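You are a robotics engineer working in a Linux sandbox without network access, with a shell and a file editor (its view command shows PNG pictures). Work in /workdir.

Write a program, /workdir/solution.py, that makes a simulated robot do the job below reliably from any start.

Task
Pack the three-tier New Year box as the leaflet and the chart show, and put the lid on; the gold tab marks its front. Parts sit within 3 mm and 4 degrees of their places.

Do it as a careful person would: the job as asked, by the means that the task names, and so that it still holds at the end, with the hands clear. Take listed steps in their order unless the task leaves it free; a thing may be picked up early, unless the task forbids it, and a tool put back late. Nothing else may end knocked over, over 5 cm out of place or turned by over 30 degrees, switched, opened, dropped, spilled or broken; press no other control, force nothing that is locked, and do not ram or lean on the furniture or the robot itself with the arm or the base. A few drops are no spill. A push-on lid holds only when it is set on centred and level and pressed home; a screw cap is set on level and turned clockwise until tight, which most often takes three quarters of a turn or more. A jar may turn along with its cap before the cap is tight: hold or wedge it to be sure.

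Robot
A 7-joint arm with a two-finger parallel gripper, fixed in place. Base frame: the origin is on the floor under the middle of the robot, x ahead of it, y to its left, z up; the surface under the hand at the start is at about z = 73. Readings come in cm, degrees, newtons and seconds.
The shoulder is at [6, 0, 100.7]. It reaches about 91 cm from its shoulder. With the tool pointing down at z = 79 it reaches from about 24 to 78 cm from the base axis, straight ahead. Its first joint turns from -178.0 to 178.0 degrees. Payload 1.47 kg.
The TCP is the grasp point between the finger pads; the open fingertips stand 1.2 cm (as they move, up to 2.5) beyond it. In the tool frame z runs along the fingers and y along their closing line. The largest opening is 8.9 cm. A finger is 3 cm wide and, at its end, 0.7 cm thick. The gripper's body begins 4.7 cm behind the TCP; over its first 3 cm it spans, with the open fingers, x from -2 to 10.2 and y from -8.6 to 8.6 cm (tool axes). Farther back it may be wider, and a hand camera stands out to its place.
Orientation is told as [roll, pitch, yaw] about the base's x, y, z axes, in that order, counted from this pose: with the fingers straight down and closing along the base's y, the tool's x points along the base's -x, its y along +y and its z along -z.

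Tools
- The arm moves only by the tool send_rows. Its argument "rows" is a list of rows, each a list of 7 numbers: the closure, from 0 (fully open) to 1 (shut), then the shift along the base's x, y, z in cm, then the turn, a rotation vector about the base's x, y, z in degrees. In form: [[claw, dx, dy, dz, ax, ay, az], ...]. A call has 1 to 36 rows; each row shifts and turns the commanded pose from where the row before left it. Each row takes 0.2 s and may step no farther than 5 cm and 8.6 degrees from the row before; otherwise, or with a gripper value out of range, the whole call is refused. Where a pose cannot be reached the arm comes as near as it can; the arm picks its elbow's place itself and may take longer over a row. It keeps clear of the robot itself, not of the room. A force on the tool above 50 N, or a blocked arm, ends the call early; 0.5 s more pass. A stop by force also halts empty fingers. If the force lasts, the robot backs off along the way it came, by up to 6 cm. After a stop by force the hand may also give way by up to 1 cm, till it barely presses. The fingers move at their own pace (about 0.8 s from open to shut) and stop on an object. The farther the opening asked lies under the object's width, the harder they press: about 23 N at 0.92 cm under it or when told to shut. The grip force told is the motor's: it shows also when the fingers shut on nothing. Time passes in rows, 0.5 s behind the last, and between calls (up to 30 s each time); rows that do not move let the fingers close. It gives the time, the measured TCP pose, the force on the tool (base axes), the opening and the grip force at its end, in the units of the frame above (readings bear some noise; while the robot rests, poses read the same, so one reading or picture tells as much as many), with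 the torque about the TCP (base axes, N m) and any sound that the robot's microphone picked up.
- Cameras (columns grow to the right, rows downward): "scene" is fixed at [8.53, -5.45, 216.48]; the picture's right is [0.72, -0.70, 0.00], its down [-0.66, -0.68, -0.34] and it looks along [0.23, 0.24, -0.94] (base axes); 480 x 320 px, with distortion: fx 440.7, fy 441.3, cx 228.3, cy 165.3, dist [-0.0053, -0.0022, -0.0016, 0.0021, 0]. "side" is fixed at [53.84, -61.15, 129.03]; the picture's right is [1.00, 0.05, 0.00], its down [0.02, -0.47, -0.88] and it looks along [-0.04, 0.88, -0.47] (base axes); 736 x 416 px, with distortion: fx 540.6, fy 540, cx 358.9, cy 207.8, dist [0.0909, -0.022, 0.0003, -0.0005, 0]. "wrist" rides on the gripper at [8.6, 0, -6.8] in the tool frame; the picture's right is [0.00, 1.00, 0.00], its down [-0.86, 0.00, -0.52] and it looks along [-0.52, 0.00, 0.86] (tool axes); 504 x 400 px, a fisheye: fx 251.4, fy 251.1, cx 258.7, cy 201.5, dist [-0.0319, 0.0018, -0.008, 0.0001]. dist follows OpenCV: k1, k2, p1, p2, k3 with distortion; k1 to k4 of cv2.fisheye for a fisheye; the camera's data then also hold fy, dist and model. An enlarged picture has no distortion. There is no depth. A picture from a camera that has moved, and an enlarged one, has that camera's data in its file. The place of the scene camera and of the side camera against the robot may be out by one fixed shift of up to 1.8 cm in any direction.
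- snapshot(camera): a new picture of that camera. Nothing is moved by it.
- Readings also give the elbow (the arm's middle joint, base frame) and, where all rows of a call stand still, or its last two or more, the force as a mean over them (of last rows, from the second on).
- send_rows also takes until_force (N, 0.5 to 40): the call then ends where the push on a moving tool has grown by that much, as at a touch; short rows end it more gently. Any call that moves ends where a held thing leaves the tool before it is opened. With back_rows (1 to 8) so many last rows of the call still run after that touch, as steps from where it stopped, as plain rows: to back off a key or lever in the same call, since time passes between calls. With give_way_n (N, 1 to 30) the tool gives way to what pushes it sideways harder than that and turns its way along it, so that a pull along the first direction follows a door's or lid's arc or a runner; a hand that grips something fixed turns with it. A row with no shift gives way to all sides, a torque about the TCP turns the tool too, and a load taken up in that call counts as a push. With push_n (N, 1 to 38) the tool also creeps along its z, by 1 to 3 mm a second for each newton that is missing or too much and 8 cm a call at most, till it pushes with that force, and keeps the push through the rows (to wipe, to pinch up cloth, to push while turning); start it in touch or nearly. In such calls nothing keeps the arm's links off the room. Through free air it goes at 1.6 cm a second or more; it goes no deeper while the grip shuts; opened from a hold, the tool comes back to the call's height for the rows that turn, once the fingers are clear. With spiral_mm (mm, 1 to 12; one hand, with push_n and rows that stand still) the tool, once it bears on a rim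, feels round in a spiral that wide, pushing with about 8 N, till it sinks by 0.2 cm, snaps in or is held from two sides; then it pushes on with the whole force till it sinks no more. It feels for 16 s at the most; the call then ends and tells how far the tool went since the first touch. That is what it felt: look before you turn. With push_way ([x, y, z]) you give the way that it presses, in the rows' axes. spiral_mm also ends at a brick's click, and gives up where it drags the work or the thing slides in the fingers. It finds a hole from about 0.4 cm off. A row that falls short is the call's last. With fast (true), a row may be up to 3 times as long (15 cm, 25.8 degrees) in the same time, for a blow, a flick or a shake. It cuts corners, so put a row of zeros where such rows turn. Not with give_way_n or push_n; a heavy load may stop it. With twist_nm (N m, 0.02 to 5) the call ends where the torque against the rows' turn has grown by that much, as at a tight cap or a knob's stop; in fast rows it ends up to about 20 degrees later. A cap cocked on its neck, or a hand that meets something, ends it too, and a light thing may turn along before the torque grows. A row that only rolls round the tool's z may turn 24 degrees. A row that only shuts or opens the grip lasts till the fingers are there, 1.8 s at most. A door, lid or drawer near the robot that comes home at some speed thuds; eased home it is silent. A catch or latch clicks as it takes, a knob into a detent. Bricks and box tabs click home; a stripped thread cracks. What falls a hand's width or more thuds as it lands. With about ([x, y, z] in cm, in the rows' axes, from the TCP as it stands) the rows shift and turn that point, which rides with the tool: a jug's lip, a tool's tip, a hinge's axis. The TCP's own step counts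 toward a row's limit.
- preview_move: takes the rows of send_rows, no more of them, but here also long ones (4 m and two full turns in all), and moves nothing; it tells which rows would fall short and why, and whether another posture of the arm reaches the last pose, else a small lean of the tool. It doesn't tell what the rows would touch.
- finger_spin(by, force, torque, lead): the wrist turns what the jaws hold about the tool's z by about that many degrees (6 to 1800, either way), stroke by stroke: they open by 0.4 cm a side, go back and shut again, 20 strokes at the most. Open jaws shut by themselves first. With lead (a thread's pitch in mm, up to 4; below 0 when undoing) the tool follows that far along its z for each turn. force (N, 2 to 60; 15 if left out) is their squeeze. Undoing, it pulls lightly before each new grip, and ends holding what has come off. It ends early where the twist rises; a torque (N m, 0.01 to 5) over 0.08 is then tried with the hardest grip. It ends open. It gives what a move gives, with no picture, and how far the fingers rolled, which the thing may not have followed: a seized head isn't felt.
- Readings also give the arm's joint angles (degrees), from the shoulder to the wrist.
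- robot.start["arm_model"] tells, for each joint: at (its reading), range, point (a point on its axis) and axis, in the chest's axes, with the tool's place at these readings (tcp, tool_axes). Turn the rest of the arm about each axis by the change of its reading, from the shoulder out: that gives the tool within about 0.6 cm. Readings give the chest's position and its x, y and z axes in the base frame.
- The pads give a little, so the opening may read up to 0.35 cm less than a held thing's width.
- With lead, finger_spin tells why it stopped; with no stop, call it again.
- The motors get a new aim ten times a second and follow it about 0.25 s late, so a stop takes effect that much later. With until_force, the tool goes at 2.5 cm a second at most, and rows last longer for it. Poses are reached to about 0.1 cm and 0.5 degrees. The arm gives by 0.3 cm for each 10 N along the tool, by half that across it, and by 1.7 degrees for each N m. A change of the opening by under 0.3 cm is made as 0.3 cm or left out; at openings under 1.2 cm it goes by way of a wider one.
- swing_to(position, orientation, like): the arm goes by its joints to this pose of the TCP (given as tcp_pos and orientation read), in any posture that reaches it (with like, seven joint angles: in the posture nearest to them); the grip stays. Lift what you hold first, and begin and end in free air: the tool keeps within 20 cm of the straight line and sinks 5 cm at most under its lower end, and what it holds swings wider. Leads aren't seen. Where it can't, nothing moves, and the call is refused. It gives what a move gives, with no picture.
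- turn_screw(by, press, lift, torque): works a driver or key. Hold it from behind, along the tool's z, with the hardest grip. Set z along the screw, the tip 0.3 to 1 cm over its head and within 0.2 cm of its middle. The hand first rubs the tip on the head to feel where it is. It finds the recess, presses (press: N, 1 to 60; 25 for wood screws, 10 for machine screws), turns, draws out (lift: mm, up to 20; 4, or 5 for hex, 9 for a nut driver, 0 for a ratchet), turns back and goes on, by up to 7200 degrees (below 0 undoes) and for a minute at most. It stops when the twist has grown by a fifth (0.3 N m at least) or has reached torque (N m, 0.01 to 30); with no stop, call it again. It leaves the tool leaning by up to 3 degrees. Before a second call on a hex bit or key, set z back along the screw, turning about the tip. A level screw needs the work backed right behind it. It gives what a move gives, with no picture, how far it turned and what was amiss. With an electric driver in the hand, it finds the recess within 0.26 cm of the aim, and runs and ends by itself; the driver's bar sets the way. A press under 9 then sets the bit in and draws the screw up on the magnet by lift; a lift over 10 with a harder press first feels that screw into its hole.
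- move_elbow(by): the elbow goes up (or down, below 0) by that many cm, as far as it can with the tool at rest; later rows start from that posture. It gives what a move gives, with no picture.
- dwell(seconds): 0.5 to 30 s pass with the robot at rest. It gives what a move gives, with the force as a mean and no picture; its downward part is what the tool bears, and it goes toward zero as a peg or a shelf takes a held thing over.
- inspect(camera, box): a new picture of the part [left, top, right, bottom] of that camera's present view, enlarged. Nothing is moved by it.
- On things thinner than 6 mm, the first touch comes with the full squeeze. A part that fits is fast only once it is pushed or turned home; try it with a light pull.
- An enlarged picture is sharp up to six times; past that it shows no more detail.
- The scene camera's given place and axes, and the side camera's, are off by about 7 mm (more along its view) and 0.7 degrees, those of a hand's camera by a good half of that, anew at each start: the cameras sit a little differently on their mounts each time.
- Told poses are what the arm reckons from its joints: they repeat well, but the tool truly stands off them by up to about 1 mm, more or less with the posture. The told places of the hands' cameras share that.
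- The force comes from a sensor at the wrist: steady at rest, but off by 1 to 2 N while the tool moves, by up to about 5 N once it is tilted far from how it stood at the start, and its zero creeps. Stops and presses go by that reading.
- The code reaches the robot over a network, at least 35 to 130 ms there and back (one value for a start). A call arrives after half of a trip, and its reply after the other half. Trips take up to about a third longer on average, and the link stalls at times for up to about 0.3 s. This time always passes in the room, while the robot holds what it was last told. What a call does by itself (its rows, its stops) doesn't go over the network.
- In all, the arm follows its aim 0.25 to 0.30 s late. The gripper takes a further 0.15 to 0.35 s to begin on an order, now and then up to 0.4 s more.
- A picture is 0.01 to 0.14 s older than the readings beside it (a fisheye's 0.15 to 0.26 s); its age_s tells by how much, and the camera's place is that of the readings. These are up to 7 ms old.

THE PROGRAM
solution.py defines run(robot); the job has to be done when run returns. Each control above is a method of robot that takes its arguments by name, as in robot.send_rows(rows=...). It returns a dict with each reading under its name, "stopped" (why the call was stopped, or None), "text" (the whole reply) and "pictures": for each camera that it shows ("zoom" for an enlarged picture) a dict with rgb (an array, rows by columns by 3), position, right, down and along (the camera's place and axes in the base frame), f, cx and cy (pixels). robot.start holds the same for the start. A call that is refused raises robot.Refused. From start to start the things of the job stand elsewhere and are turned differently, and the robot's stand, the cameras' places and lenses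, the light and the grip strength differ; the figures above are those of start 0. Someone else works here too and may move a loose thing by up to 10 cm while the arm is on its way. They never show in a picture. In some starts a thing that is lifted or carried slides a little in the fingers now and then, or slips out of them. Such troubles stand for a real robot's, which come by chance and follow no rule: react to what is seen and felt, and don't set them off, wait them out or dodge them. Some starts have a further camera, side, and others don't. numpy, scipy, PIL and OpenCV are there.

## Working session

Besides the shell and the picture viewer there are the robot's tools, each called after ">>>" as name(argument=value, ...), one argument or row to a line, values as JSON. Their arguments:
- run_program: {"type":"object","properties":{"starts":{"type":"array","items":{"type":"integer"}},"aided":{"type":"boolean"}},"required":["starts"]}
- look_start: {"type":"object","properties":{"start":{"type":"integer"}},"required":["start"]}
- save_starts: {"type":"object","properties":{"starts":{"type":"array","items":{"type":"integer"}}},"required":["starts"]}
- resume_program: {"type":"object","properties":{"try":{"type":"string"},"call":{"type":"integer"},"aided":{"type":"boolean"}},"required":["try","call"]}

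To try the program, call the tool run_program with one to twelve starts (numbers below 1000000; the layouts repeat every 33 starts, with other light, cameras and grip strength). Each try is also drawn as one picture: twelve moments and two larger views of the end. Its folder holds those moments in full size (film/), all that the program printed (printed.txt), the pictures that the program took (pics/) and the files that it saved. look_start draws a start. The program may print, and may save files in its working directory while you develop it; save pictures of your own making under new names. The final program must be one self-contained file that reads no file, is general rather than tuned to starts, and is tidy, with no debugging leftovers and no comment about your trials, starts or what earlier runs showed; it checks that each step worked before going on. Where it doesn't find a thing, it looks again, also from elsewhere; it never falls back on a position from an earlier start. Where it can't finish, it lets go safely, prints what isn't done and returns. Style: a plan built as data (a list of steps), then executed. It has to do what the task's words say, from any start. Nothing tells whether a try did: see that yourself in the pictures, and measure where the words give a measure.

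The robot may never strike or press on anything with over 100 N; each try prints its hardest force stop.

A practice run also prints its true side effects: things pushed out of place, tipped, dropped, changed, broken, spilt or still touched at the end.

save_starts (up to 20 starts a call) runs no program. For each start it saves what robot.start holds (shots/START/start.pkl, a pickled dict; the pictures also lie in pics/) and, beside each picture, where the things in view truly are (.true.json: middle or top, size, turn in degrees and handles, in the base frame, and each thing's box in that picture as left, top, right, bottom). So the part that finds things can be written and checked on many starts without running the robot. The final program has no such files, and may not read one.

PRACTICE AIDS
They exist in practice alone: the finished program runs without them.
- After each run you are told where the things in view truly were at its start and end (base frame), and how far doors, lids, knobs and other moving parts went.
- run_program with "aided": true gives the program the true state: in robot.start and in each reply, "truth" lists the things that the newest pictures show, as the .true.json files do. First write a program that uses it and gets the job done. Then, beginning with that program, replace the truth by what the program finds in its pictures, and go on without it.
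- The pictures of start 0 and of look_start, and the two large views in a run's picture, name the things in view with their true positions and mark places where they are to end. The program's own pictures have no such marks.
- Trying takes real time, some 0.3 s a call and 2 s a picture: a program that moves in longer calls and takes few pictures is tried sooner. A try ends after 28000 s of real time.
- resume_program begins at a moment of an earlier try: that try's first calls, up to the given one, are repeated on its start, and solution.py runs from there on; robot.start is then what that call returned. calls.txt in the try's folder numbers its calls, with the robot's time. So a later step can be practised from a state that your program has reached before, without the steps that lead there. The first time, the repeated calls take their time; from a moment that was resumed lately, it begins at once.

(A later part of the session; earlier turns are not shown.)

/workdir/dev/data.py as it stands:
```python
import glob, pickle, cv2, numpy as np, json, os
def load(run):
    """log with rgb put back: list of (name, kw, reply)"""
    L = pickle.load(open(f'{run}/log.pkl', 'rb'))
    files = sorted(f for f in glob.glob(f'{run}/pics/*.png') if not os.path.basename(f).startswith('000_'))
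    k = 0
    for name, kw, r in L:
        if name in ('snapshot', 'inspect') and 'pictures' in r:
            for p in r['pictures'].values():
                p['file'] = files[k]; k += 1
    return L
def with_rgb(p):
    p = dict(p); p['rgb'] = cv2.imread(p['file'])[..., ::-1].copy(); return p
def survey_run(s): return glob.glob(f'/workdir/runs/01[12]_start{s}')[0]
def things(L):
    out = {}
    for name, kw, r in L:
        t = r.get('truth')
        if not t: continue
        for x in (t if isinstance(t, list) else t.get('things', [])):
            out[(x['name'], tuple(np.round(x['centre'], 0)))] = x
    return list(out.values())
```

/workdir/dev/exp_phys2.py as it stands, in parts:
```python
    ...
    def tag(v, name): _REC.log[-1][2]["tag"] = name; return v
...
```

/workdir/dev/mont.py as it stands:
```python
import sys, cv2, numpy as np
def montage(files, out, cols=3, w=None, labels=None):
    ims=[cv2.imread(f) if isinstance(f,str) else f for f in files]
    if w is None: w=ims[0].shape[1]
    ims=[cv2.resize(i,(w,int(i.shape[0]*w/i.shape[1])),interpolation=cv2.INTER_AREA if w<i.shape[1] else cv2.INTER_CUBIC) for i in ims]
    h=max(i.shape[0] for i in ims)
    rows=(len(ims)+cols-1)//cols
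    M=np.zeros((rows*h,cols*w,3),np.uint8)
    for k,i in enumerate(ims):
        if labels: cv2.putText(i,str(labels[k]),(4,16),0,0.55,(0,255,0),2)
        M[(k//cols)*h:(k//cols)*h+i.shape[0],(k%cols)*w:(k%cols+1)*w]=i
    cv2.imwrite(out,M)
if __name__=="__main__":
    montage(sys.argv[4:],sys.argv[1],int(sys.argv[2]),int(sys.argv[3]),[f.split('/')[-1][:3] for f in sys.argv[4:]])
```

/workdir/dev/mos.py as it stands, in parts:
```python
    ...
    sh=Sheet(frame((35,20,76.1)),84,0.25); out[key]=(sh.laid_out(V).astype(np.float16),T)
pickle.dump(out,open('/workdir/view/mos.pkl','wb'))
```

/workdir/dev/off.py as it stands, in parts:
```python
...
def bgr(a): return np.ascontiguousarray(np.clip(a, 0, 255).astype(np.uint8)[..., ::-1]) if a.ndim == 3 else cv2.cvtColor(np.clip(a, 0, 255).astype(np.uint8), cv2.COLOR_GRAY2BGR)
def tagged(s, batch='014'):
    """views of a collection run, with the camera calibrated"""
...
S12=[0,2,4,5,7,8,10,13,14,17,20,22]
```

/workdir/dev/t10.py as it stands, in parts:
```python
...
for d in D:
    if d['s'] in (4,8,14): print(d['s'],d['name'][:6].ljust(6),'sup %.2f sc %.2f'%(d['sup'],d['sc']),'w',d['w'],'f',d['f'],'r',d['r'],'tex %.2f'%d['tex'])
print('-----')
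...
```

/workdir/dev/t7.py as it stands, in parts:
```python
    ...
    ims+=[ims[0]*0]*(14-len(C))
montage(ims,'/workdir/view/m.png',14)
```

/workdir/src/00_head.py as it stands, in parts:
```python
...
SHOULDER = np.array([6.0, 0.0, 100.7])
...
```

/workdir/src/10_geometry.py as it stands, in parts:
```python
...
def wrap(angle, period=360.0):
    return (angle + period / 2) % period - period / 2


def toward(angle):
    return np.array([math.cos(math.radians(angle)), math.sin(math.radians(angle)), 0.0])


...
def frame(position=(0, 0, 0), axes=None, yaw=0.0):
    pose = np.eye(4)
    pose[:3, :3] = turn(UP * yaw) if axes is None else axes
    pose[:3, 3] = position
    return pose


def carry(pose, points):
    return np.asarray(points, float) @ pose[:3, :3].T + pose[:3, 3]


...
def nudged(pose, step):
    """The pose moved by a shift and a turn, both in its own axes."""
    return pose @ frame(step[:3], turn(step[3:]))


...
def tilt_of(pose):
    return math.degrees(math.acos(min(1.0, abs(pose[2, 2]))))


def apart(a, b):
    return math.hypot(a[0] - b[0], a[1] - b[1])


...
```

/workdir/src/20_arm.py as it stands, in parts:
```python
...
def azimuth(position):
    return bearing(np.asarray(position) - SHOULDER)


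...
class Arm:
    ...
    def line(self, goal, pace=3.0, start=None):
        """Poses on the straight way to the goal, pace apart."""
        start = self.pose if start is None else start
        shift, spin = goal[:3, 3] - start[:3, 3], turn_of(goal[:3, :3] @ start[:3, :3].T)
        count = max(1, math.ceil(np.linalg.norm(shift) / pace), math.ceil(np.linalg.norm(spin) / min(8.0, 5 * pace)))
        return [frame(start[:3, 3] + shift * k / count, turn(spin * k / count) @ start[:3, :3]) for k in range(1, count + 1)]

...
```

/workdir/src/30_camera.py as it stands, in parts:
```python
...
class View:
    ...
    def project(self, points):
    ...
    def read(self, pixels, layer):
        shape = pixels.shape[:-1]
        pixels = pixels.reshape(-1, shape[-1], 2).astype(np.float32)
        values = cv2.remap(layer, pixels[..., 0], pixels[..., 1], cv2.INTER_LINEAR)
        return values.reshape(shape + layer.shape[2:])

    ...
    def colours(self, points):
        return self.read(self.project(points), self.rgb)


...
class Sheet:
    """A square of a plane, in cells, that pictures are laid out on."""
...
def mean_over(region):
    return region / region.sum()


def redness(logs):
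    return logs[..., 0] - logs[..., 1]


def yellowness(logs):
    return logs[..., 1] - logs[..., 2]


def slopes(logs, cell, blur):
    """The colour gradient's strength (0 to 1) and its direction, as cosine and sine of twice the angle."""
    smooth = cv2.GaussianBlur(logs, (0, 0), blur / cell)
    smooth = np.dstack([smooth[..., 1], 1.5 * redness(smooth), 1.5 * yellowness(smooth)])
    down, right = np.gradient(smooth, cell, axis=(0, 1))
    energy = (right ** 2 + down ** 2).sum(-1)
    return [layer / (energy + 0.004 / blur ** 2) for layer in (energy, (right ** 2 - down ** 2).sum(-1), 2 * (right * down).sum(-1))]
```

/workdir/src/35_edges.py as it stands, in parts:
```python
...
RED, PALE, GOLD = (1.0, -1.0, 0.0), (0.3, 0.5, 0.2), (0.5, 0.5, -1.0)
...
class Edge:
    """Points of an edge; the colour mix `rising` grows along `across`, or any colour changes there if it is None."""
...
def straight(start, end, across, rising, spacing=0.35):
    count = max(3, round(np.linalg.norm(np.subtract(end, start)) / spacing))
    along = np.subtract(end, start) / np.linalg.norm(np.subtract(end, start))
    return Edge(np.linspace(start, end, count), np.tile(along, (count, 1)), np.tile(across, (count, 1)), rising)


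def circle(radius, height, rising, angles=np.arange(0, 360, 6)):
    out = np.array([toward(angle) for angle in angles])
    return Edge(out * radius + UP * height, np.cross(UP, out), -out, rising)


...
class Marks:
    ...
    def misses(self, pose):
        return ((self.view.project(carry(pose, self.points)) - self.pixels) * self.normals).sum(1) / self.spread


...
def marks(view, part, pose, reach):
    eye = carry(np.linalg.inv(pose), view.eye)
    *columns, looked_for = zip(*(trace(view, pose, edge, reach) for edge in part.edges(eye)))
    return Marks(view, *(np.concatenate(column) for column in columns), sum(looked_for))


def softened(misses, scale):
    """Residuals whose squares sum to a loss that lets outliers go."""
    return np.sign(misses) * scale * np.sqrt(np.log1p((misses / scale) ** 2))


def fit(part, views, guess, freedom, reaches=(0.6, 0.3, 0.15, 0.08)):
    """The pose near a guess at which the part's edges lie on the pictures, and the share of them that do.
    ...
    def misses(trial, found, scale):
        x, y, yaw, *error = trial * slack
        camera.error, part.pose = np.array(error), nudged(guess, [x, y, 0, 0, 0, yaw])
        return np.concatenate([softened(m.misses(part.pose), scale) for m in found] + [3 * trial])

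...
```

```bash
cd /workdir/dev && cat > t12.py <<'EOF'
from off import *
D=pickle.load(open('/workdir/view/mos.pkl','rb'))
sh=Sheet(frame((35,20,76.1)),84,0.25); ims=[]
for key,(M,T) in D.items():
    for t in T:
        if 'lotus' in t['name']:
            c=((np.array(t['centre'][:2])-[35,20]+84)/0.25).astype(int)
            im=cv2.resize(bgr(np.exp(M[c[1]-24:c[1]+24,c[0]-24:c[0]+24].astype('f4'))-10),(144,144),interpolation=cv2.INTER_CUBIC); cv2.putText(im,f"{key[0]}{key[1]} {apart(t['centre'],SHOULDER):.0f}",(0,12),0,0.45,(255,0,0),1); ims.append(im); break
montage(ims,'/workdir/view/m.png',9)
EOF
python3 t12.py
```

```text
(no output)
```

View /workdir/view/m.png

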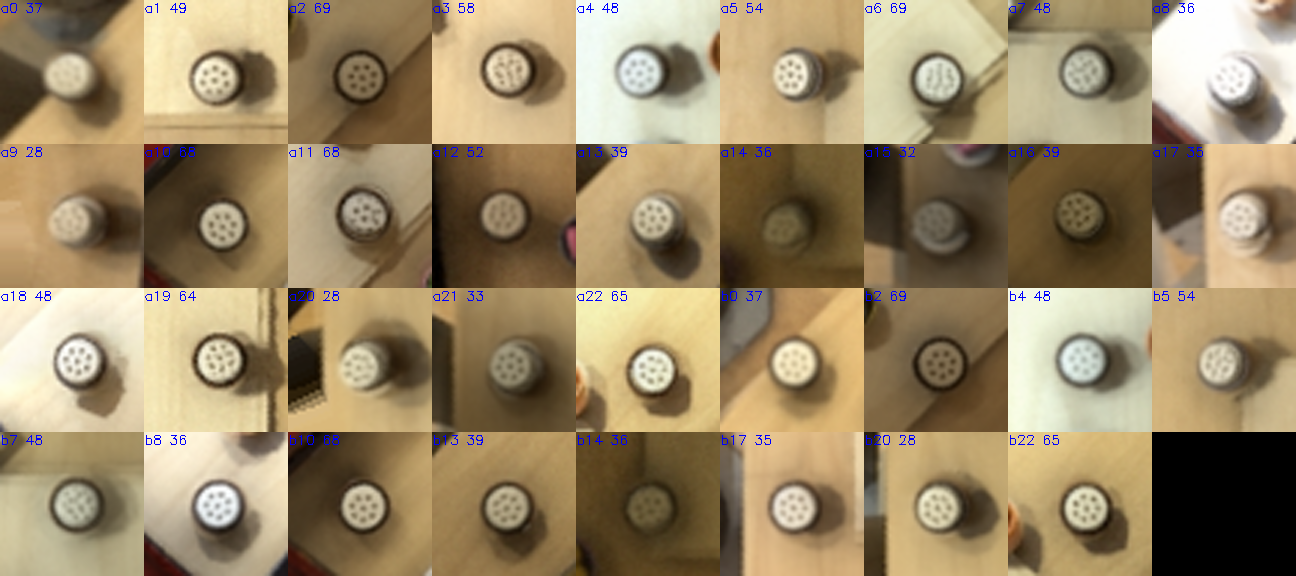

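```bash
cd /workdir/dev && cat > t11.py <<'EOF'
from off import *
D=pickle.load(open('/workdir/view/mos.pkl','rb'))
sh=Sheet(frame((35,20,76.1)),84,0.25)
PR={'taro':[-0.19,0.02,-0.02,-0.8,-0.34,-0.75],'carro':[-0.55,0.59,0.37,-0.4,-0.58,0.17],'lotus':[0.18,-0.11,-0.19,-0.9,0.15,-0.07],'kelp ':[-1.06,-0.16,0.06,-0.06,-0.01,0.59],
'black':[-1.44,0,-0.22,0.22,-0.12,-0.25],'chest':[-0.04,0.07,1.06,-0.8,0.16,-0.79],'green':[-0.2,-0.51,0.58,-0.09,0.18,-0.38],'roe':[-1.07,0.84,0.27,-0.17,-0.87,-0.31],'fish':[-0.43,0.44,-0.52,-0.36,-0.17,-0.36],'egg':[-0.63,0.36,0.48,-0.41,0.42,0.52]}
g=Sheet(frame(),7,0.25).points; rad=np.hypot(g[...,0],g[...,1]); ang=2*np.arctan2(g[...,1],g[...,0])
F=lambda l,k: cv2.filter2D(l,-1,np.float32(k))
X={}; C={}
for key,(M,T) in D.items():
    M=M.astype('f4'); ch=np.dstack([M[...,1],redness(M),yellowness(M)]); S=slopes(M,0.25,0.2)
    ring=mean_over((rad>1.6)&(rad<2.7)); sur=mean_over((rad>3.2)&(rad<5))
    base=F(S[1],ring*np.cos(ang))+F(S[2],ring*np.sin(ang))-0.4*F(S[0],sur)+0.2*F(S[0],mean_over(rad<1.5))
    f=np.dstack([F(ch,mean_over(rad<1.4)-sur),F(ch,mean_over((rad>1.85)&(rad<2.3))-sur)])
    mask=np.zeros(base.shape,bool)
    for t in T:
        if 'cup' in t['name']: continue
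        l=np.abs(carry(np.linalg.inv(frame(t['centre'],yaw=t['yaw'])),sh.points)[...,:2])-np.array(t['size'][:2])/2
        mask|=l.max(-1)<(2.0 if 'divider' in t['name'] else 1.5)
    base[mask]=-9; C[key]=(base,f,T)
W=np.array([0.5,1,1,0.25,0.7,0.6],'f4')
def evaluate(P,lam,verbose):
    R={n:[] for n in P}; Fs={n:[] for n in P}
    for key,(base,f,T) in C.items():
        for n,p in P.items():
            sc=base-lam*np.linalg.norm((f-np.float32(p))*W,axis=-1)
            t=[x for x in T if x['name'][:5]==n and 'cup' in x['name']]
            if t: near=np.linalg.norm(sh.points[...,:2]-t[0]['centre'][:2],axis=-1)<2.2
            else:
                r,c=np.unravel_index(sc.argmax(),sc.shape); near=np.linalg.norm(sh.points-sh.points[r,c],axis=-1)<2.2
            r,c=np.unravel_index(np.where(near,sc,-9).argmax(),sc.shape); Fs[n].append(f[r,c])
            R[n].append((round(float(sc[r,c]-sc[~near].max()),2),round(float(sc[r,c]),2),key[0]+str(key[1])))
    if verbose:
        for n in P: print(n,sorted(R[n])[:5],np.round(np.median(Fs[n],0),2))
    return {n:np.median(Fs[n],0) for n in P}
P0={n:np.array(p)*[0.9,0.9,0.9,0.6,0.6,0.6] for n,p in PR.items()}
P1=evaluate(P0,1.0,True); print(); evaluate(P1,1.0,True)
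EOF
time python3 t11.py
```

```text
taro [(0.0, 0.3, 'a14'), (0.01, 0.23, 'a17'), (0.01, 0.35, 'b14'), (0.02, 0.26, 'a9'), (0.02, 0.35, 'a18')] [-0.16 -0.01 -0.08 -0.6  -0.07 -0.33]
carro [(-0.54, -0.09, 'a4'), (-0.43, 0.04, 'a3'), (-0.41, 0.05, 'a18'), (-0.34, 0.15, 'a10'), (-0.25, 0.25, 'a14')] [-0.45  0.5   0.27 -0.52 -0.04  0.16]
lotus [(-0.26, 0.09, 'a20'), (-0.24, 0.0, 'a8'), (-0.13, 0.1, 'a0'), (-0.11, 0.12, 'a17'), (-0.09, 0.22, 'a15')] [ 0.21 -0.09 -0.15 -0.49  0.01 -0.03]
kelp  [(-0.1, 0.26, 'a12'), (-0.01, 0.27, 'a14'), (0.02, 0.33, 'a17'), (0.03, 0.3, 'b14'), (0.05, 0.26, 'a8')] [-0.72 -0.08  0.06 -0.38 -0.01  0.26]
black [(-0.06, 0.23, 'a8'), (0.1, 0.32, 'a21'), (0.1, 0.35, 'a9'), (0.14, 0.31, 'a11'), (0.16, 0.43, 'a0')] [-1.04 -0.07 -0.25 -0.05 -0.09 -0.2 ]
chest [(-0.41, -0.26, 'a15'), (-0.13, -0.11, 'a14'), (-0.11, 0.05, 'a17'), (-0.01, 0.01, 'a18'), (-0.01, 0.12, 'a21')] [-0.09  0.07  0.67 -0.58  0.08 -0.3 ]
green [(0.05, 0.17, 'a4'), (0.07, 0.05, 'a21'), (0.2, 0.32, 'a12'), (0.23, 0.41, 'a5'), (0.35, 0.5, 'b4')] [-0.08 -0.5   0.47 -0.28  0.06 -0.21]
roe [(0.1, 0.25, 'a20'), (0.25, 0.48, 'b0'), (0.27, 0.49, 'a0'), (0.31, 0.54, 'a15'), (0.32, 0.5, 'b20')] [-0.85  0.66  0.02 -0.43 -0.28 -0.19]
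fish [(0.12, 0.51, 'a5'), (0.16, 0.54, 'a15'), (0.17, 0.56, 'b4'), (0.2, 0.63, 'a0'), (0.21, 0.54, 'a4')] [-0.34  0.35 -0.46 -0.49 -0.02 -0.23]
egg [(0.08, 0.44, 'a8'), (0.1, 0.31, 'b14'), (0.1, 0.52, 'a17'), (0.14, 0.41, 'a16'), (0.15, 0.61, 'b17')] [-0.55  0.31  0.38 -0.52  0.3   0.26]

taro [(0.0, 0.28, 'a20'), (0.0, 0.46, 'b2'), (0.01, 0.39, 'a18'), (0.02, 0.43, 'a2'), (0.03, 0.36, 'a15')] [-0.16 -0.   -0.08 -0.58 -0.06 -0.32]
carro [(-0.42, 0.02, 'a4'), (-0.27, 0.19, 'a18'), (-0.24, 0.19, 'a3'), (-0.14, 0.33, 'a10'), (-0.13, 0.37, 'a14')] [-0.45  0.49  0.27 -0.51 -0.04  0.15]
lotus [(-0.24, 0.12, 'a20'), (-0.2, 0.04, 'a8'), (-0.09, 0.14, 'a0'), (-0.08, 0.26, 'a15'), (-0.06, 0.16, 'a17')] [ 0.23 -0.1  -0.16 -0.42  0.01 -0.03]
kelp  [(-0.03, 0.36, 'a14'), (0.03, 0.38, 'a12'), (0.03, 0.4, 'b14'), (0.03, 0.46, 'a22'), (0.09, 0.45, 'a20')] [-0.72 -0.08  0.06 -0.38 -0.01  0.26]
black [(0.01, 0.28, 'a8'), (0.2, 0.46, 'a21'), (0.22, 0.42, 'a11'), (0.22, 0.5, 'a9'), (0.27, 0.47, 'a22')] [-1.01 -0.07 -0.26 -0.04 -0.1  -0.2 ]
chest [(-0.35, -0.11, 'a15'), (-0.03, 0.17, 'a14'), (0.07, 0.26, 'a18'), (0.09, 0.3, 'a17'), (0.17, 0.37, 'a1')] [-0.1   0.07  0.67 -0.58  0.08 -0.27]
green [(0.04, 0.21, 'a4'), (0.14, 0.1, 'a21'), (0.21, 0.37, 'a12'), (0.32, 0.45, 'a5'), (0.32, 0.51, 'b4')] [-0.08 -0.5   0.47 -0.28  0.06 -0.21]
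roe [(0.31, 0.5, 'a20'), (0.45, 0.64, 'a18'), (0.48, 0.81, 'a2'), (0.49, 0.79, 'b2'), (0.5, 0.84, 'a15')] [-0.86  0.65  0.02 -0.45 -0.28 -0.17]
fish [(0.13, 0.5, 'a5'), (0.19, 0.54, 'a15'), (0.25, 0.5, 'b13'), (0.26, 0.52, 'a13'), (0.27, 0.61, 'a4')] [-0.36  0.34 -0.46 -0.49 -0.02 -0.23]
egg [(0.03, 0.41, 'a8'), (0.09, 0.48, 'a22'), (0.13, 0.54, 'a17'), (0.15, 0.37, 'b14'), (0.17, 0.47, 'a16')] [-0.54  0.31  0.37 -0.52  0.3   0.27]
real	0m37.780s
user	0m34.485s
sys	0m3.131s
```

```bash
cd /workdir/dev && python3 - <<'EOF'
src=open('t11.py').read().split("W=np.array")[0]
exec(src)
P=np.array(list(PR.values()),'f4')
for lam,scale,W in ((0.7,0.8,[0.5,1,1,0,0,0]),(1.0,0.8,[0.5,1,1,0,0,0]),(0.7,np.float32([.8,.8,.8,.45,.45,.45]),[0.5,1,1,0.25,0.7,0.6])):
    out=[]
    for key,(base,f,T) in C.items():
        sc=base-lam*np.min([np.linalg.norm((f-p*scale)*np.float32(W),axis=-1) for p in P],0)
        Q=[]
        for k in range(25):
            r,c=np.unravel_index(sc.argmax(),sc.shape); Q.append((sc[r,c],sh.points[r,c])); sc[np.linalg.norm(sh.points-sh.points[r,c],axis=-1)<4]=-9
        r=[min([(k,round(float(Q[k][0]),2)) for k in range(25) if apart(Q[k][1],t['centre'])<2.2]+[(99,0)])+(t['name'][:5],key[0]+str(key[1])) for t in T if 'cup' in t['name']]
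        out.append(max(r)+(round(float(Q[10][0]),2),))
    print(lam,sorted(out)[::-1][:8]); print('   b:',sorted([o for o in out if o[3][0]=='b'])[::-1][:6])
EOF
```

```text
0.7 [(99, 0, 'lotus', 'a8', 0.37), (99, 0, 'lotus', 'a20', 0.44), (99, 0, 'lotus', 'a17', 0.36), (99, 0, 'lotus', 'a0', 0.41), (99, 0, 'chest', 'a15', 0.42), (99, 0, 'carro', 'a4', 0.45), (99, 0, 'carro', 'a3', 0.52), (17, 0.25, 'lotus', 'a9', 0.39)]
   b: [(11, 0.49, 'taro ', 'b17', 0.54), (11, 0.46, 'chest', 'b4', 0.47), (11, 0.44, 'taro ', 'b2', 0.51), (11, 0.38, 'chest', 'b14', 0.45), (10, 0.44, 'taro ', 'b0', 0.44), (9, 0.54, 'taro ', 'b13', 0.38)]
1.0 [(99, 0, 'lotus', 'a8', 0.31), (99, 0, 'lotus', 'a20', 0.38), (99, 0, 'lotus', 'a0', 0.36), (99, 0, 'chest', 'a17', 0.29), (99, 0, 'chest', 'a15', 0.38), (99, 0, 'carro', 'a4', 0.39), (99, 0, 'carro', 'a3', 0.46), (16, 0.22, 'chest', 'a14', 0.32)]
   b: [(13, 0.38, 'chest', 'b4', 0.42), (13, 0.29, 'chest', 'b14', 0.35), (11, 0.42, 'taro ', 'b2', 0.42), (10, 0.48, 'taro ', 'b17', 0.48), (9, 0.48, 'taro ', 'b7', 0.35), (9, 0.48, 'taro ', 'b22', 0.4)]
0.7 [(99, 0, 'lotus', 'a8', 0.29), (99, 0, 'lotus', 'a20', 0.37), (99, 0, 'lotus', 'a0', 0.29), (99, 0, 'chest', 'a17', 0.3), (99, 0, 'chest', 'a15', 0.33), (99, 0, 'carro', 'a4', 0.33), (99, 0, 'carro', 'a3', 0.29), (16, 0.2, 'lotus', 'a9', 0.27)]
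   b: [(11, 0.35, 'chest', 'b14', 0.38), (9, 0.53, 'taro ', 'b13', 0.31), (9, 0.48, 'taro ', 'b7', 0.31), (9, 0.48, 'taro ', 'b22', 0.43), (9, 0.48, 'taro ', 'b10', 0.3), (9, 0.45, 'taro ', 'b17', 0.35)]
```

```bash
cd /workdir/dev && cat exp_survey.py; cat > t12.py <<'EOF'
from off import *
D=pickle.load(open('/workdir/view/mos.pkl','rb'))
sh=Sheet(frame((35,20,76.1)),84,0.25); ims=[]
for key,n in ((('a',4),'carrot'),(('b',4),'carrot'),(('a',3),'carrot'),(('a',15),'chest'),(('a',17),'chest'),(('b',17),'chest'),(('a',18),'carrot'),(('a',10),'carrot')):
    M,T=D[key]
    for t in T:
        if n in t['name']:
            c=((np.array(t['centre'][:2])-[35,20]+84)/0.25).astype(int)
            im=cv2.resize(bgr(np.exp(M[c[1]-24:c[1]+24,c[0]-24:c[0]+24].astype('f4'))-10),(144,144),interpolation=cv2.INTER_CUBIC); cv2.putText(im,f"{key[0]}{key[1]} {apart(t['centre'],SHOULDER):.0f} {azimuth(t['centre']):.0f}",(0,12),0,0.45,(255,0,0),1); ims.append(im)
montage(ims,'/workdir/view/m.png',9)
EOF
python3 t12.py
```

```text
def run(robot):
    arm = Arm(robot)
    mid = from_polar(np.r_[azimuth(arm.pose[:3, 3]), 45, 108, 0, 0, 0, 0])
    o = Rotation.from_matrix(mid[:3, :3] @ np.diag([-1.0, 1, -1])).as_euler("xyz", degrees=True)
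    arm.read(robot.swing_to(position=list(map(float, mid[:3, 3])), orientation=list(map(float, o)), like=[azimuth(mid[:3, 3]), 0, 0, 105, 0, 75, 0]))
    for az in (90, 67.5, 45, 22.5, 0, -22.5, -45):
        goal = from_polar(np.r_[az, 56, 108, 0, lean_toward(0, 26)])
        arm.follow(arm.arc(goal), rest=2); print(az, arm.joints, np.round(arm.pose[:3, 3] - goal[:3, 3], 2))
        robot.snapshot(camera="wrist")
```

View /workdir/view/m.png

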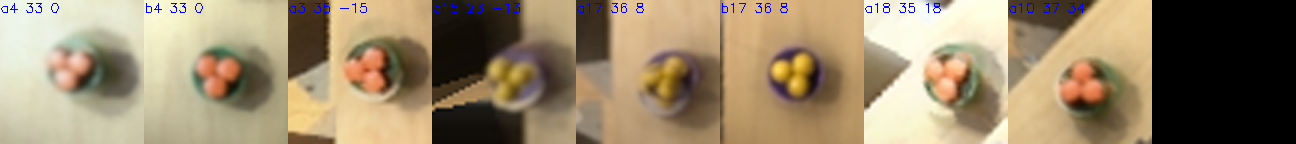

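```bash
cd /workdir/dev && cat > t13.py <<'EOF'
from off import *
ims=[]
for s in S12:
    V,L,bot=tagged(s)
    O=sorted([v for v in V if v.tag and v.tag[:2]==('over','tray')],key=lambda v:-v.tag[2]); N=[v for v in V if v.tag and v.tag[:2]==('near','tray')]
    print(s,[round(v.tag[2],2) for v in O],round(apart(O[0].tag[3][:3,3],SHOULDER)),O[0].rgb.shape)
    for v in [O[0]]+(N[-1:] or [O[1]]):
        im=bgr(v.rgb); ims.append(im)
montage(ims,'/workdir/view/m.png',6,260)
EOF
python3 t13.py
```

```text
0 [0.6, 0.38] 60 (504, 504, 3)
2 [0.68, 0.54] 60 (504, 504, 3)
4 [0.61, 0.42] 65 (504, 504, 3)
5 [0.61, 0.5] 73 (504, 504, 3)
7 [0.63, 0.44] 41 (504, 504, 3)
8 [0.47, 0.47] 37 (504, 504, 3)
10 [0.72, 0.41] 61 (504, 504, 3)
13 [0.67, 0.48] 53 (504, 504, 3)
14 [0.65, 0.54] 57 (504, 504, 3)
17 [0.59, 0.52] 50 (504, 504, 3)
20 [0.64, 0.58] 56 (504, 504, 3)
22 [0.63, 0.48] 43 (504, 504, 3)
```

View /workdir/view/m.png

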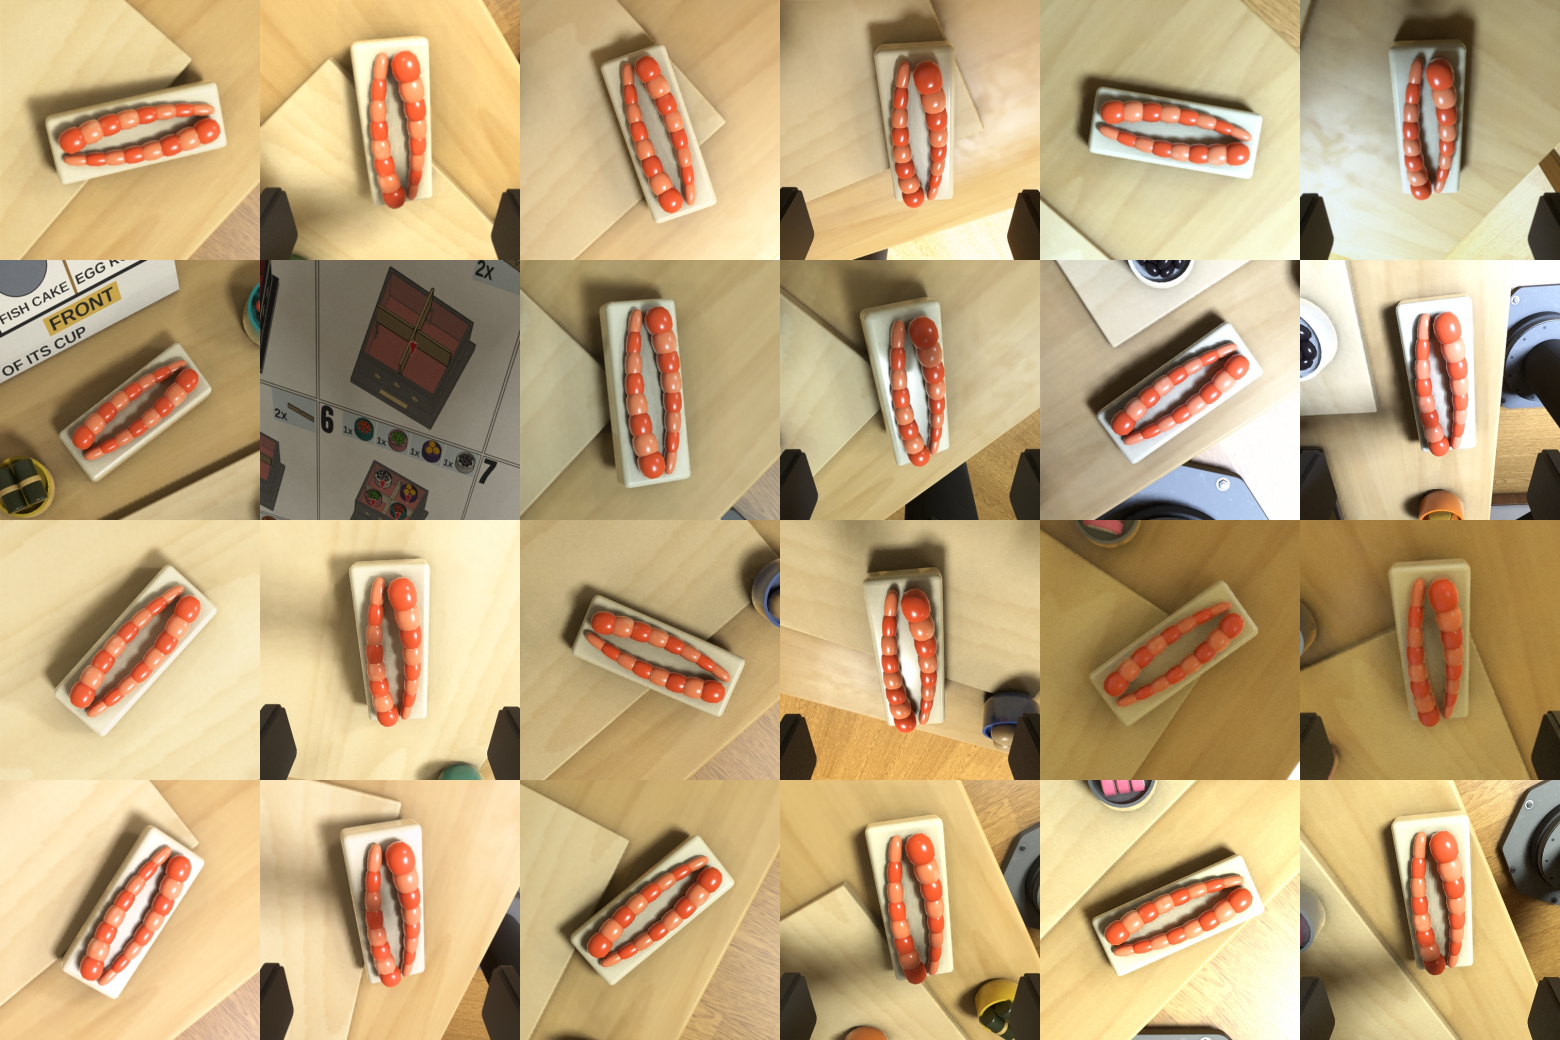

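```bash
cd /workdir/dev && cat > t14.py <<'EOF'
from off import *
# bundle-adjust a bead model of the prawns
class Prawn(Part):
    beads=None
    def edges(self, eye):
        out=[]
        for flip in (1,-1):
            B=self.beads*[flip,flip,1,1]
            P=[];A=[];N=[]
            for k,(x,y,z,r) in enumerate(B):
                c=np.array([x,y,z]); ray=(eye-c)/np.linalg.norm(eye-c)
                t=B[min(k+1,len(B)-1),:3]-B[max(k-1,0),:3]; n=np.cross(ray,t); n/=np.linalg.norm(n); t=np.cross(n,ray)
                ang=[0,180] if 0<k<len(B)-1 else ([0,-30,-60,-90,-120,-150,180] if k==0 else [0,90,180])
                for a in np.radians(ang):
                    o=n*np.cos(a)+t*np.sin(a); P.append(c+r*o); A.append(np.cross(ray,o)); N.append(-o)
            out.append(Edge(np.array(P),np.array(A),np.array(N),RED))
        return out
ims=[]
for s in (10,5,20):
    V,L,bot=tagged(s)
    O=max([v for v in V if v.tag and v.tag[:2]==('over','tray')],key=lambda v:v.tag[2]); N=[v for v in V if v.tag and v.tag[:2]==('near','tray')]
    for v in [O]+N[:1]:
        p=O.tag[3]; x,y=np.meshgrid(np.arange(-7,7,0.02),-np.arange(-3,3,0.02))
        z=1 if s==10 else 0
        im=bgr(v.colours(carry(frame((p[0,3],p[1,3],75+z+0.8),p[:3,:3]),np.stack([x,y,0*x],-1))))
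        for k in range(0,700,50): cv2.line(im,(k,0),(k,300),(255,0,0) if k!=350 else (0,255,0),1) if k%100==50 else None
        for k in range(0,300,50): cv2.line(im,(0,k),(700,k),(255,0,0) if k!=150 else (0,255,0),1) if k%100==50 else None
        print(s,np.round(carry(np.linalg.inv(p),v.eye),1)); ims.append(im)
montage(ims,'/workdir/view/m.png',2)
EOF
python3 t14.py
```

```text
10 [-1.1 -0.8 41.6]
10 [-8.2  0.2 20. ]
5 [ 4.7  7.5 41.7]
20 [-1.4 -1.5 42. ]
20 [-9.   0.3 19.9]
```

View /workdir/view/m.png

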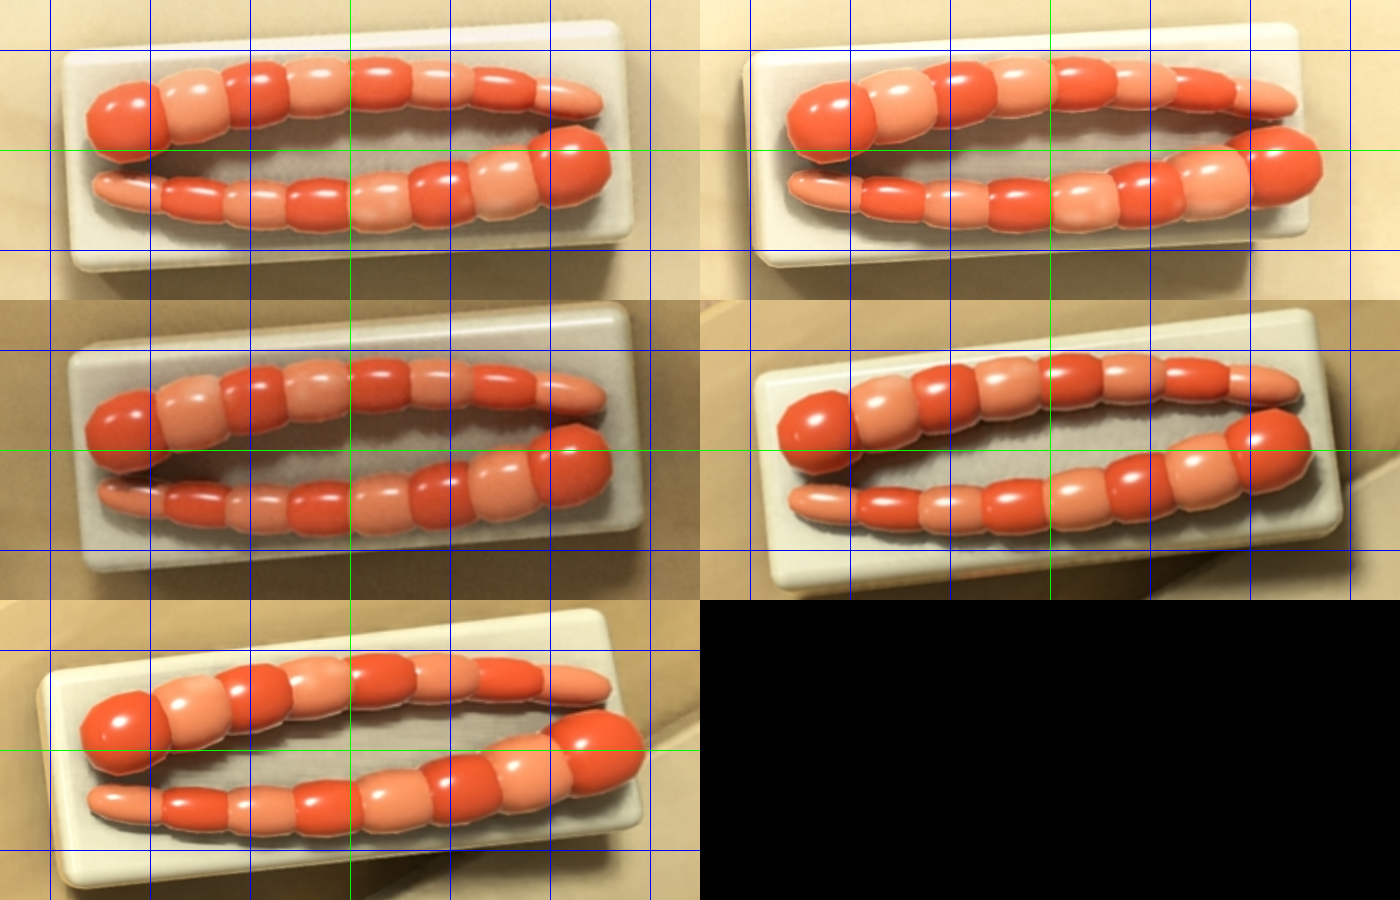

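```bash
cd /workdir/dev && cat > t14.py <<'EOF'
from off import *
def beads_of(q):
    k=np.linspace(0,1,8); r=q[2]+(q[3]-q[2])*k
    B=np.c_[-4.4+8.8*k,q[0]+q[1]*np.sin(np.pi*k),q[4]+(q[5]-q[4])*k,r]
    return np.r_[[[q[6],q[0]-0.03,q[4],q[2]-0.05]],B,[[q[7],q[0]+q[8],q[5],0.25]]]
class Prawn(Part):
    q=np.array([0.8,0.5,0.8,0.38,0.85,0.45,-4.5,4.95,-0.1])
    def edges(self, eye):
        out=[]
        for flip in (1,-1):
            B=beads_of(self.q)*[flip,flip,1,1]
            P=[];A=[];N=[]
            for k,(x,y,z,r) in enumerate(B):
                c=np.array([x,y,z]); ray=(eye-c)/np.linalg.norm(eye-c)
                t=B[min(k+2,len(B)-1),:3]-B[max(k-2,0),:3]; n=np.cross(ray,t); n/=np.linalg.norm(n); t=np.cross(n,ray)
                ang=[0,180] if 0<k<len(B)-1 else ([-30,-50,-70,-90,-110,-130,-150] if k==0 else [60,90,120])
                for a in np.radians(ang):
                    o=n*np.cos(a)+t*np.sin(a); P.append(c+r*o); A.append(np.cross(ray,o)); N.append(-o)
            out.append(Edge(np.array(P),np.array(A),np.array(N),RED))
        return out
S={}
for s in S12:
    V,L,bot=tagged(s)
    O=max([v for v in V if v.tag and v.tag[:2]==('over','tray')],key=lambda v:v.tag[2]); N=[v for v in V if v.tag and v.tag[:2]==('near','tray')]
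    if not N: continue
    g=nudged(O.tag[3],[0,0,-0.8,0,0,4]); p,sup=fit(Prawn('p',g),[O]+N,g,(1,1,1.5,12,10,8),(0.6,0.4,0.25,0.15,0.1)); S[s]=[[O]+N,p]
    print(s,np.round(p[:3,3],2),'tilt',np.round(np.degrees(p[2,:2]),1),'sup %.2f'%sup)
part=Prawn('p',None)
for it in range(3):
    obs=[]
    for s,(views,p) in S.items():
        for v in views:
            eye=carry(np.linalg.inv(p),v.eye); allp=np.concatenate([e.points for e in part.edges(eye)]); m=marks(v,part,p,0.15)
            idx=[int(np.linalg.norm(allp-x,axis=1).argmin()) for x in m.points]; obs.append((s,eye,m,idx))
    keys=list(S); flat=[k for k in keys if tilt_of(S[k][1])<2.5]
    def res(x):
        part.q=x[:9]; out=[]
        poses={k:nudged(S[k][1],x[9+6*i:15+6*i]) for i,k in enumerate(keys)}
        for s,eye,m,idx in obs:
            m.points=np.concatenate([e.points for e in part.edges(eye)])[idx]; out.append(softened(m.misses(poses[s]),1.5))
        out.append([30*wrap(poses[k][2,3],1.0) for k in flat]); return np.concatenate(out)
    x=least_squares(res,np.r_[part.q,np.zeros(6*len(keys))],max_nfev=5).x; part.q=x[:9]
    for i,k in enumerate(keys): S[k][1]=nudged(S[k][1],x[9+6*i:15+6*i])
    print(np.round(part.q,2))
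ims=[]
for s,(views,p) in S.items():
    print(s,np.round(p[:3,3],2),'tilt',np.round(np.degrees(p[2,:2]),1))
    v=views[1]; im=bgr(v.rgb)
    for e in part.edges(carry(np.linalg.inv(p),v.eye)):
        for u in v.project(carry(p,e.points)): cv2.circle(im,tuple(np.round(u).astype(int)),2,(255,0,0),-1)
    cv2.polylines(im,[np.round(v.project(carry(p,[(5.7,2.2,-.05),(-5.7,2.2,-.05),(-5.7,-2.2,-.05),(5.7,-2.2,-.05)]))).astype(np.int32)],True,(0,160,0),1); ims.append(im[:,110:400])
montage(ims[:10],'/workdir/view/m.png',5)
EOF
time python3 t14.py
```

```text
0 [65.16 -3.54 75.79] tilt [ 3.6 16.7] sup 0.51
2 [65.42  1.72 75.59] tilt [ -0.1 -16.4] sup 0.57
4 [ 48.71 -49.02  74.66] tilt [-2.  10.2] sup 0.55
7 [ 34.1  -30.17  74.87] tilt [ 1.4 12.8] sup 0.38
8 [41.63  7.25 75.  ] tilt [-2.9 18.4] sup 0.39
10 [65.3  15.83 75.94] tilt [ -2.7 -14.1] sup 0.62
13 [58.7   3.03 74.94] tilt [ -7.8 -14.1] sup 0.38
14 [ 37.44 -46.84  75.78] tilt [-0.6 18.5] sup 0.60
17 [ 43.72 -32.26  75.46] tilt [-4.7 16.8] sup 0.51
20 [ 30.99 -50.24  75.26] tilt [ 1.7 14.9] sup 0.48
22 [48.88 -0.65 74.61] tilt [-0.1 16.7] sup 0.51
[ 0.75  0.52  0.79  0.37  1.    0.73 -4.5   4.92 -0.15]
[ 0.71  0.53  0.79  0.37  1.23  0.99 -4.49  4.93 -0.15]
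[ 0.69  0.52  0.79  0.37  1.36  1.04 -4.49  4.94 -0.14]
0 [65.23 -3.54 75.46] tilt [3.4 3.2]
2 [65.37  1.82 75.26] tilt [-1.  -2.2]
4 [ 48.89 -48.96  74.54] tilt [-0.7  3.2]
7 [ 34.14 -30.11  74.56] tilt [2.3 1.8]
8 [41.68  7.21 74.64] tilt [-3.1  8. ]
10 [65.26 15.72 75.45] tilt [-0.3 -4.2]
13 [58.59  3.03 75.16] tilt [-1.5 -0.9]
14 [ 37.5  -46.88  75.41] tilt [-0.6  4.7]
17 [ 43.87 -32.26  75.17] tilt [-4.6 -0.5]
20 [ 31.09 -50.3   74.94] tilt [ 2.  -0.3]
22 [48.96 -0.63 74.22] tilt [0.4 3.9]
real	1m27.942s
user	1m24.445s
sys	0m1.475s
```

View /workdir/view/m.png

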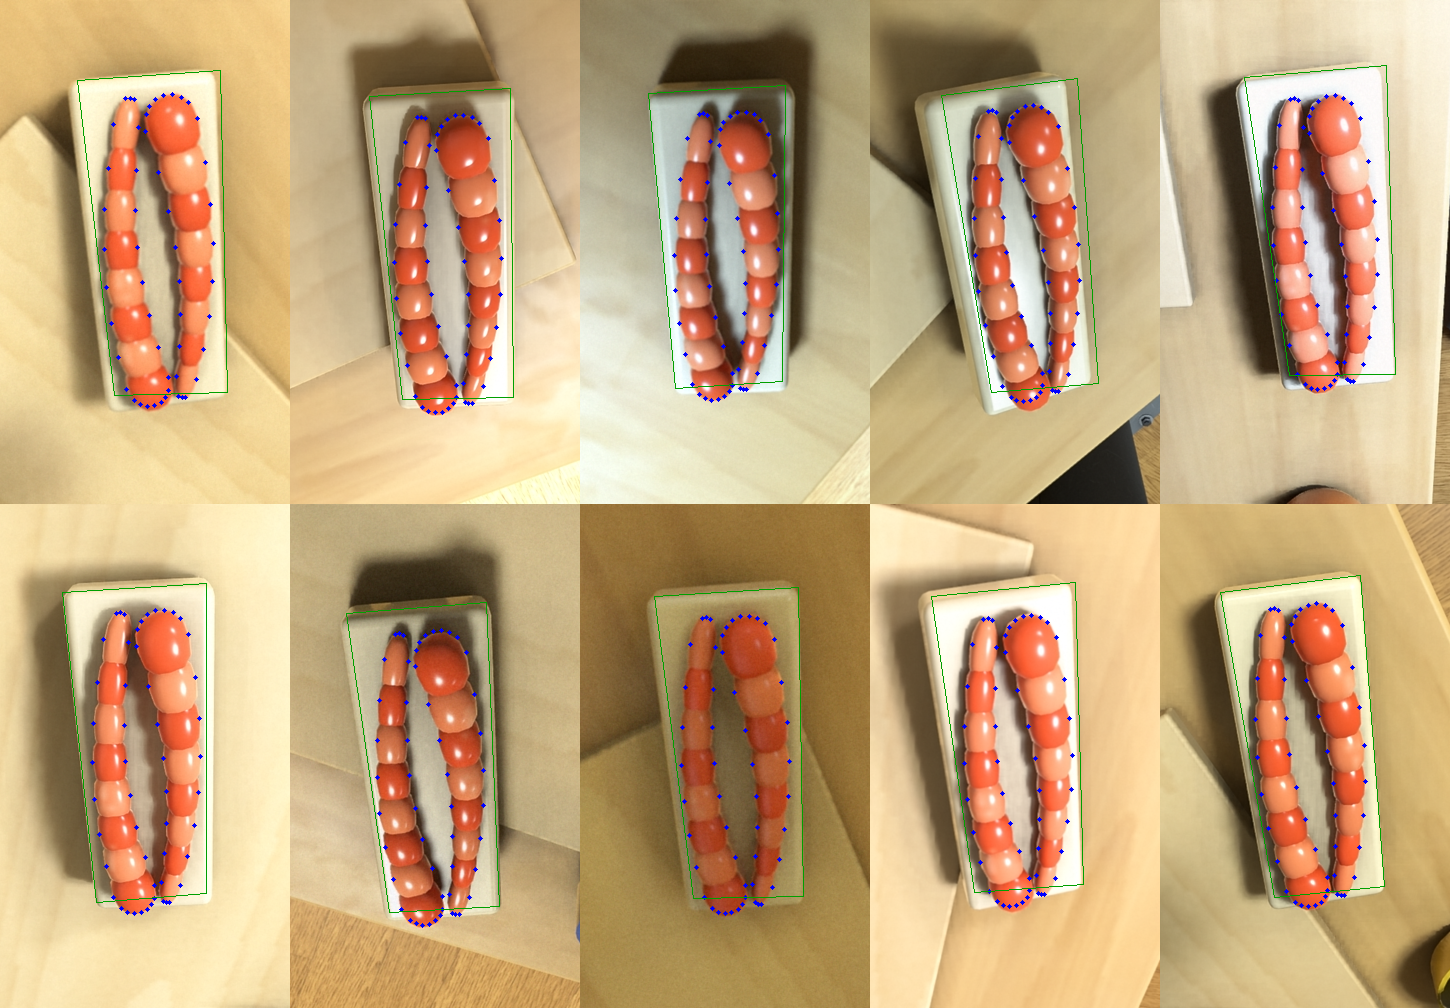

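```bash
cd /workdir/dev && cat > t14.py <<'EOF'
from off import *
def beads(eye, centres, radii, angles):
    rays=eye-centres; rays/=np.linalg.norm(rays,axis=1,keepdims=True)
    out=np.array([toward(a) for a in angles]); out-=rays*(out*rays).sum(1,keepdims=True); out/=np.linalg.norm(out,axis=1,keepdims=True)
    return Edge(centres+out*radii[:,None],np.cross(rays,out),-out,RED)
class Prawn(Part):
    q=np.array([0.72,0.52,0.79,0.37,0.85,0.45,-4.5,4.95,-0.15,5.65,2.17]); rim=True
    def edges(self, eye):
        q=self.q; k=np.linspace(0,1,8)
        B=np.c_[-4.4+8.8*k,q[0]+q[1]*np.sin(np.pi*k),q[4]+(q[5]-q[4])*k,q[2]+(q[3]-q[2])*k]
        rows=[np.r_[b,a+8*np.cos(np.pi*kk)] for b,kk in zip(B,k) for a in (90,-90)]+[[q[6],q[0]-0.03,q[4],q[2]-0.05,a] for a in range(120,241,20)]+[[q[7],q[0]+q[8],q[5],0.25,a] for a in (-30,0,30)]
        rows=np.array(rows); rows=np.r_[rows,rows*[-1,-1,1,1,1]+[0,0,0,0,180]]
        E=[beads(eye,rows[:,:3],rows[:,3],rows[:,4])]
        if self.rim:
            for s in (1,-1):
                if s*eye[1]<2.2: E.append(straight((-5.2,s*q[10],-0.1),(5.2,s*q[10],-0.1),(0,-s,0),None,0.7))
                if s*eye[0]<5.7 and s*eye[0]>-0.2*eye[2]: E.append(straight((s*q[9],-1.8,-0.1),(s*q[9],1.8,-0.1),(-s,0,0),None,0.6))
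        return E
S={}; ALL={}
for s in S12:
    V,L,bot=tagged(s)
    O=max([v for v in V if v.tag and v.tag[:2]==('over','tray')],key=lambda v:v.tag[2]); N=[v for v in V if v.tag and v.tag[:2]==('near','tray')]
    ALL[s]=[O]+N
    z={10:76,8:75,22:75,20:75}.get(s)
    if z:
        g=nudged(O.tag[3],[0,0,z-76.2,0,0,4]); p,sup=fit(Prawn('p',g),[O]+N,g,(1,1,0,0,0,8),(0.6,0.4,0.25,0.15,0.1)); S[s]=[[O]+N,p]; print(s,np.round(p[:3,3],2),sup)
part=Prawn('p',None)
for it in range(3):
    obs=[]
    for s,(views,p) in S.items():
        for v in views:
            eye=carry(np.linalg.inv(p),v.eye); allp=np.concatenate([e.points for e in part.edges(eye)]); m=marks(v,part,p,0.2)
            idx=[int(np.linalg.norm(allp-x,axis=1).argmin()) for x in m.points]; obs.append((s,eye,m,idx))
    keys=list(S); ex=lambda x:[x[0],x[1],0,0,0,x[2]]
    def res(x):
        part.q=x[:11]; out=[]
        poses={k:nudged(S[k][1],ex(x[11+3*i:14+3*i])) for i,k in enumerate(keys)}
        for s,eye,m,idx in obs:
            m.points=np.concatenate([e.points for e in part.edges(eye)])[idx]; out.append(softened(m.misses(poses[s]),1.5))
        return np.concatenate(out)
    x=least_squares(res,np.r_[part.q,np.zeros(3*len(keys))],max_nfev=8).x; part.q=x[:11]
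    for i,k in enumerate(keys): S[k][1]=nudged(S[k][1],ex(x[11+3*i:14+3*i]))
    print(np.round(part.q,2))
ims=[]
for s,views in ALL.items():
    g=nudged(views[0].tag[3],[0,0,-0.8,0,0,4]); part.rim=False; p,sup=fit(part,views,g,(1,1,1.0,0,6,8),(0.6,0.4,0.25)); part.rim=True
    p,sup=fit(part,views,p,(0.5,0.5,0.6,10,6,4),(0.25,0.15,0.1))
    print(s,np.round(p[:3,3],2),'tilt',np.round(np.degrees(p[2,:2]),1),'sup %.2f'%sup)
    if len(views)<2: continue
    v=views[1]; im=bgr(v.rgb)
    for e in part.edges(carry(np.linalg.inv(p),v.eye)):
        for u in v.project(carry(p,e.points)): cv2.circle(im,tuple(np.round(u).astype(int)),2,(255,0,0),-1)
    ims.append(im[:,110:400])
montage(ims[:10],'/workdir/view/m.png',5)
EOF
time python3 t14.py
```

```text
8 [41.96  7.65 75.  ] 0.2345679012345679
10 [65.22 15.64 76.  ] 0.5348837209302325
20 [ 31.09 -50.28  75.  ] 0.5232558139534884
22 [49.04 -0.64 75.  ] 0.4444444444444444
[ 0.69  0.52  0.79  0.38  0.84  0.41 -4.49  4.94 -0.15  5.76  2.26]
[ 0.69  0.53  0.79  0.38  0.85  0.4  -4.49  4.95 -0.15  5.77  2.27]
[ 0.69  0.53  0.79  0.38  0.84  0.4  -4.49  4.95 -0.15  5.77  2.27]
0 [65.4  -3.52 76.07] tilt [  4.7 -10.1] sup 0.75
2 [65.38  1.87 75.93] tilt [-0.7  0.3] sup 0.85
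4 [ 48.96 -49.01  75.17] tilt [-0.5 -1. ] sup 0.62
5 [ 71.72 -32.52  74.99] tilt [ 1.1 -0. ] sup 1.00
7 [ 34.15 -30.1   75.24] tilt [1.3 3.1] sup 0.37
8 [41.74  7.4  75.12] tilt [-1.7 -1.1] sup 0.60
10 [65.22 15.64 76.03] tilt [-0. -0.] sup 0.98
13 [58.6   3.06 75.91] tilt [-0.2 -0.6] sup 0.89
14 [ 37.59 -46.91  76.04] tilt [-0.2 -0.1] sup 0.97
17 [ 43.89 -32.19  75.89] tilt [-4.1 -6.9] sup 0.76
20 [ 31.16 -50.34  75.57] tilt [ 2.6 -7.6] sup 0.84
22 [49.04 -0.62 74.9 ] tilt [ 0.3 -0.3] sup 0.70
real	0m28.034s
user	0m27.465s
sys	0m1.684s
```

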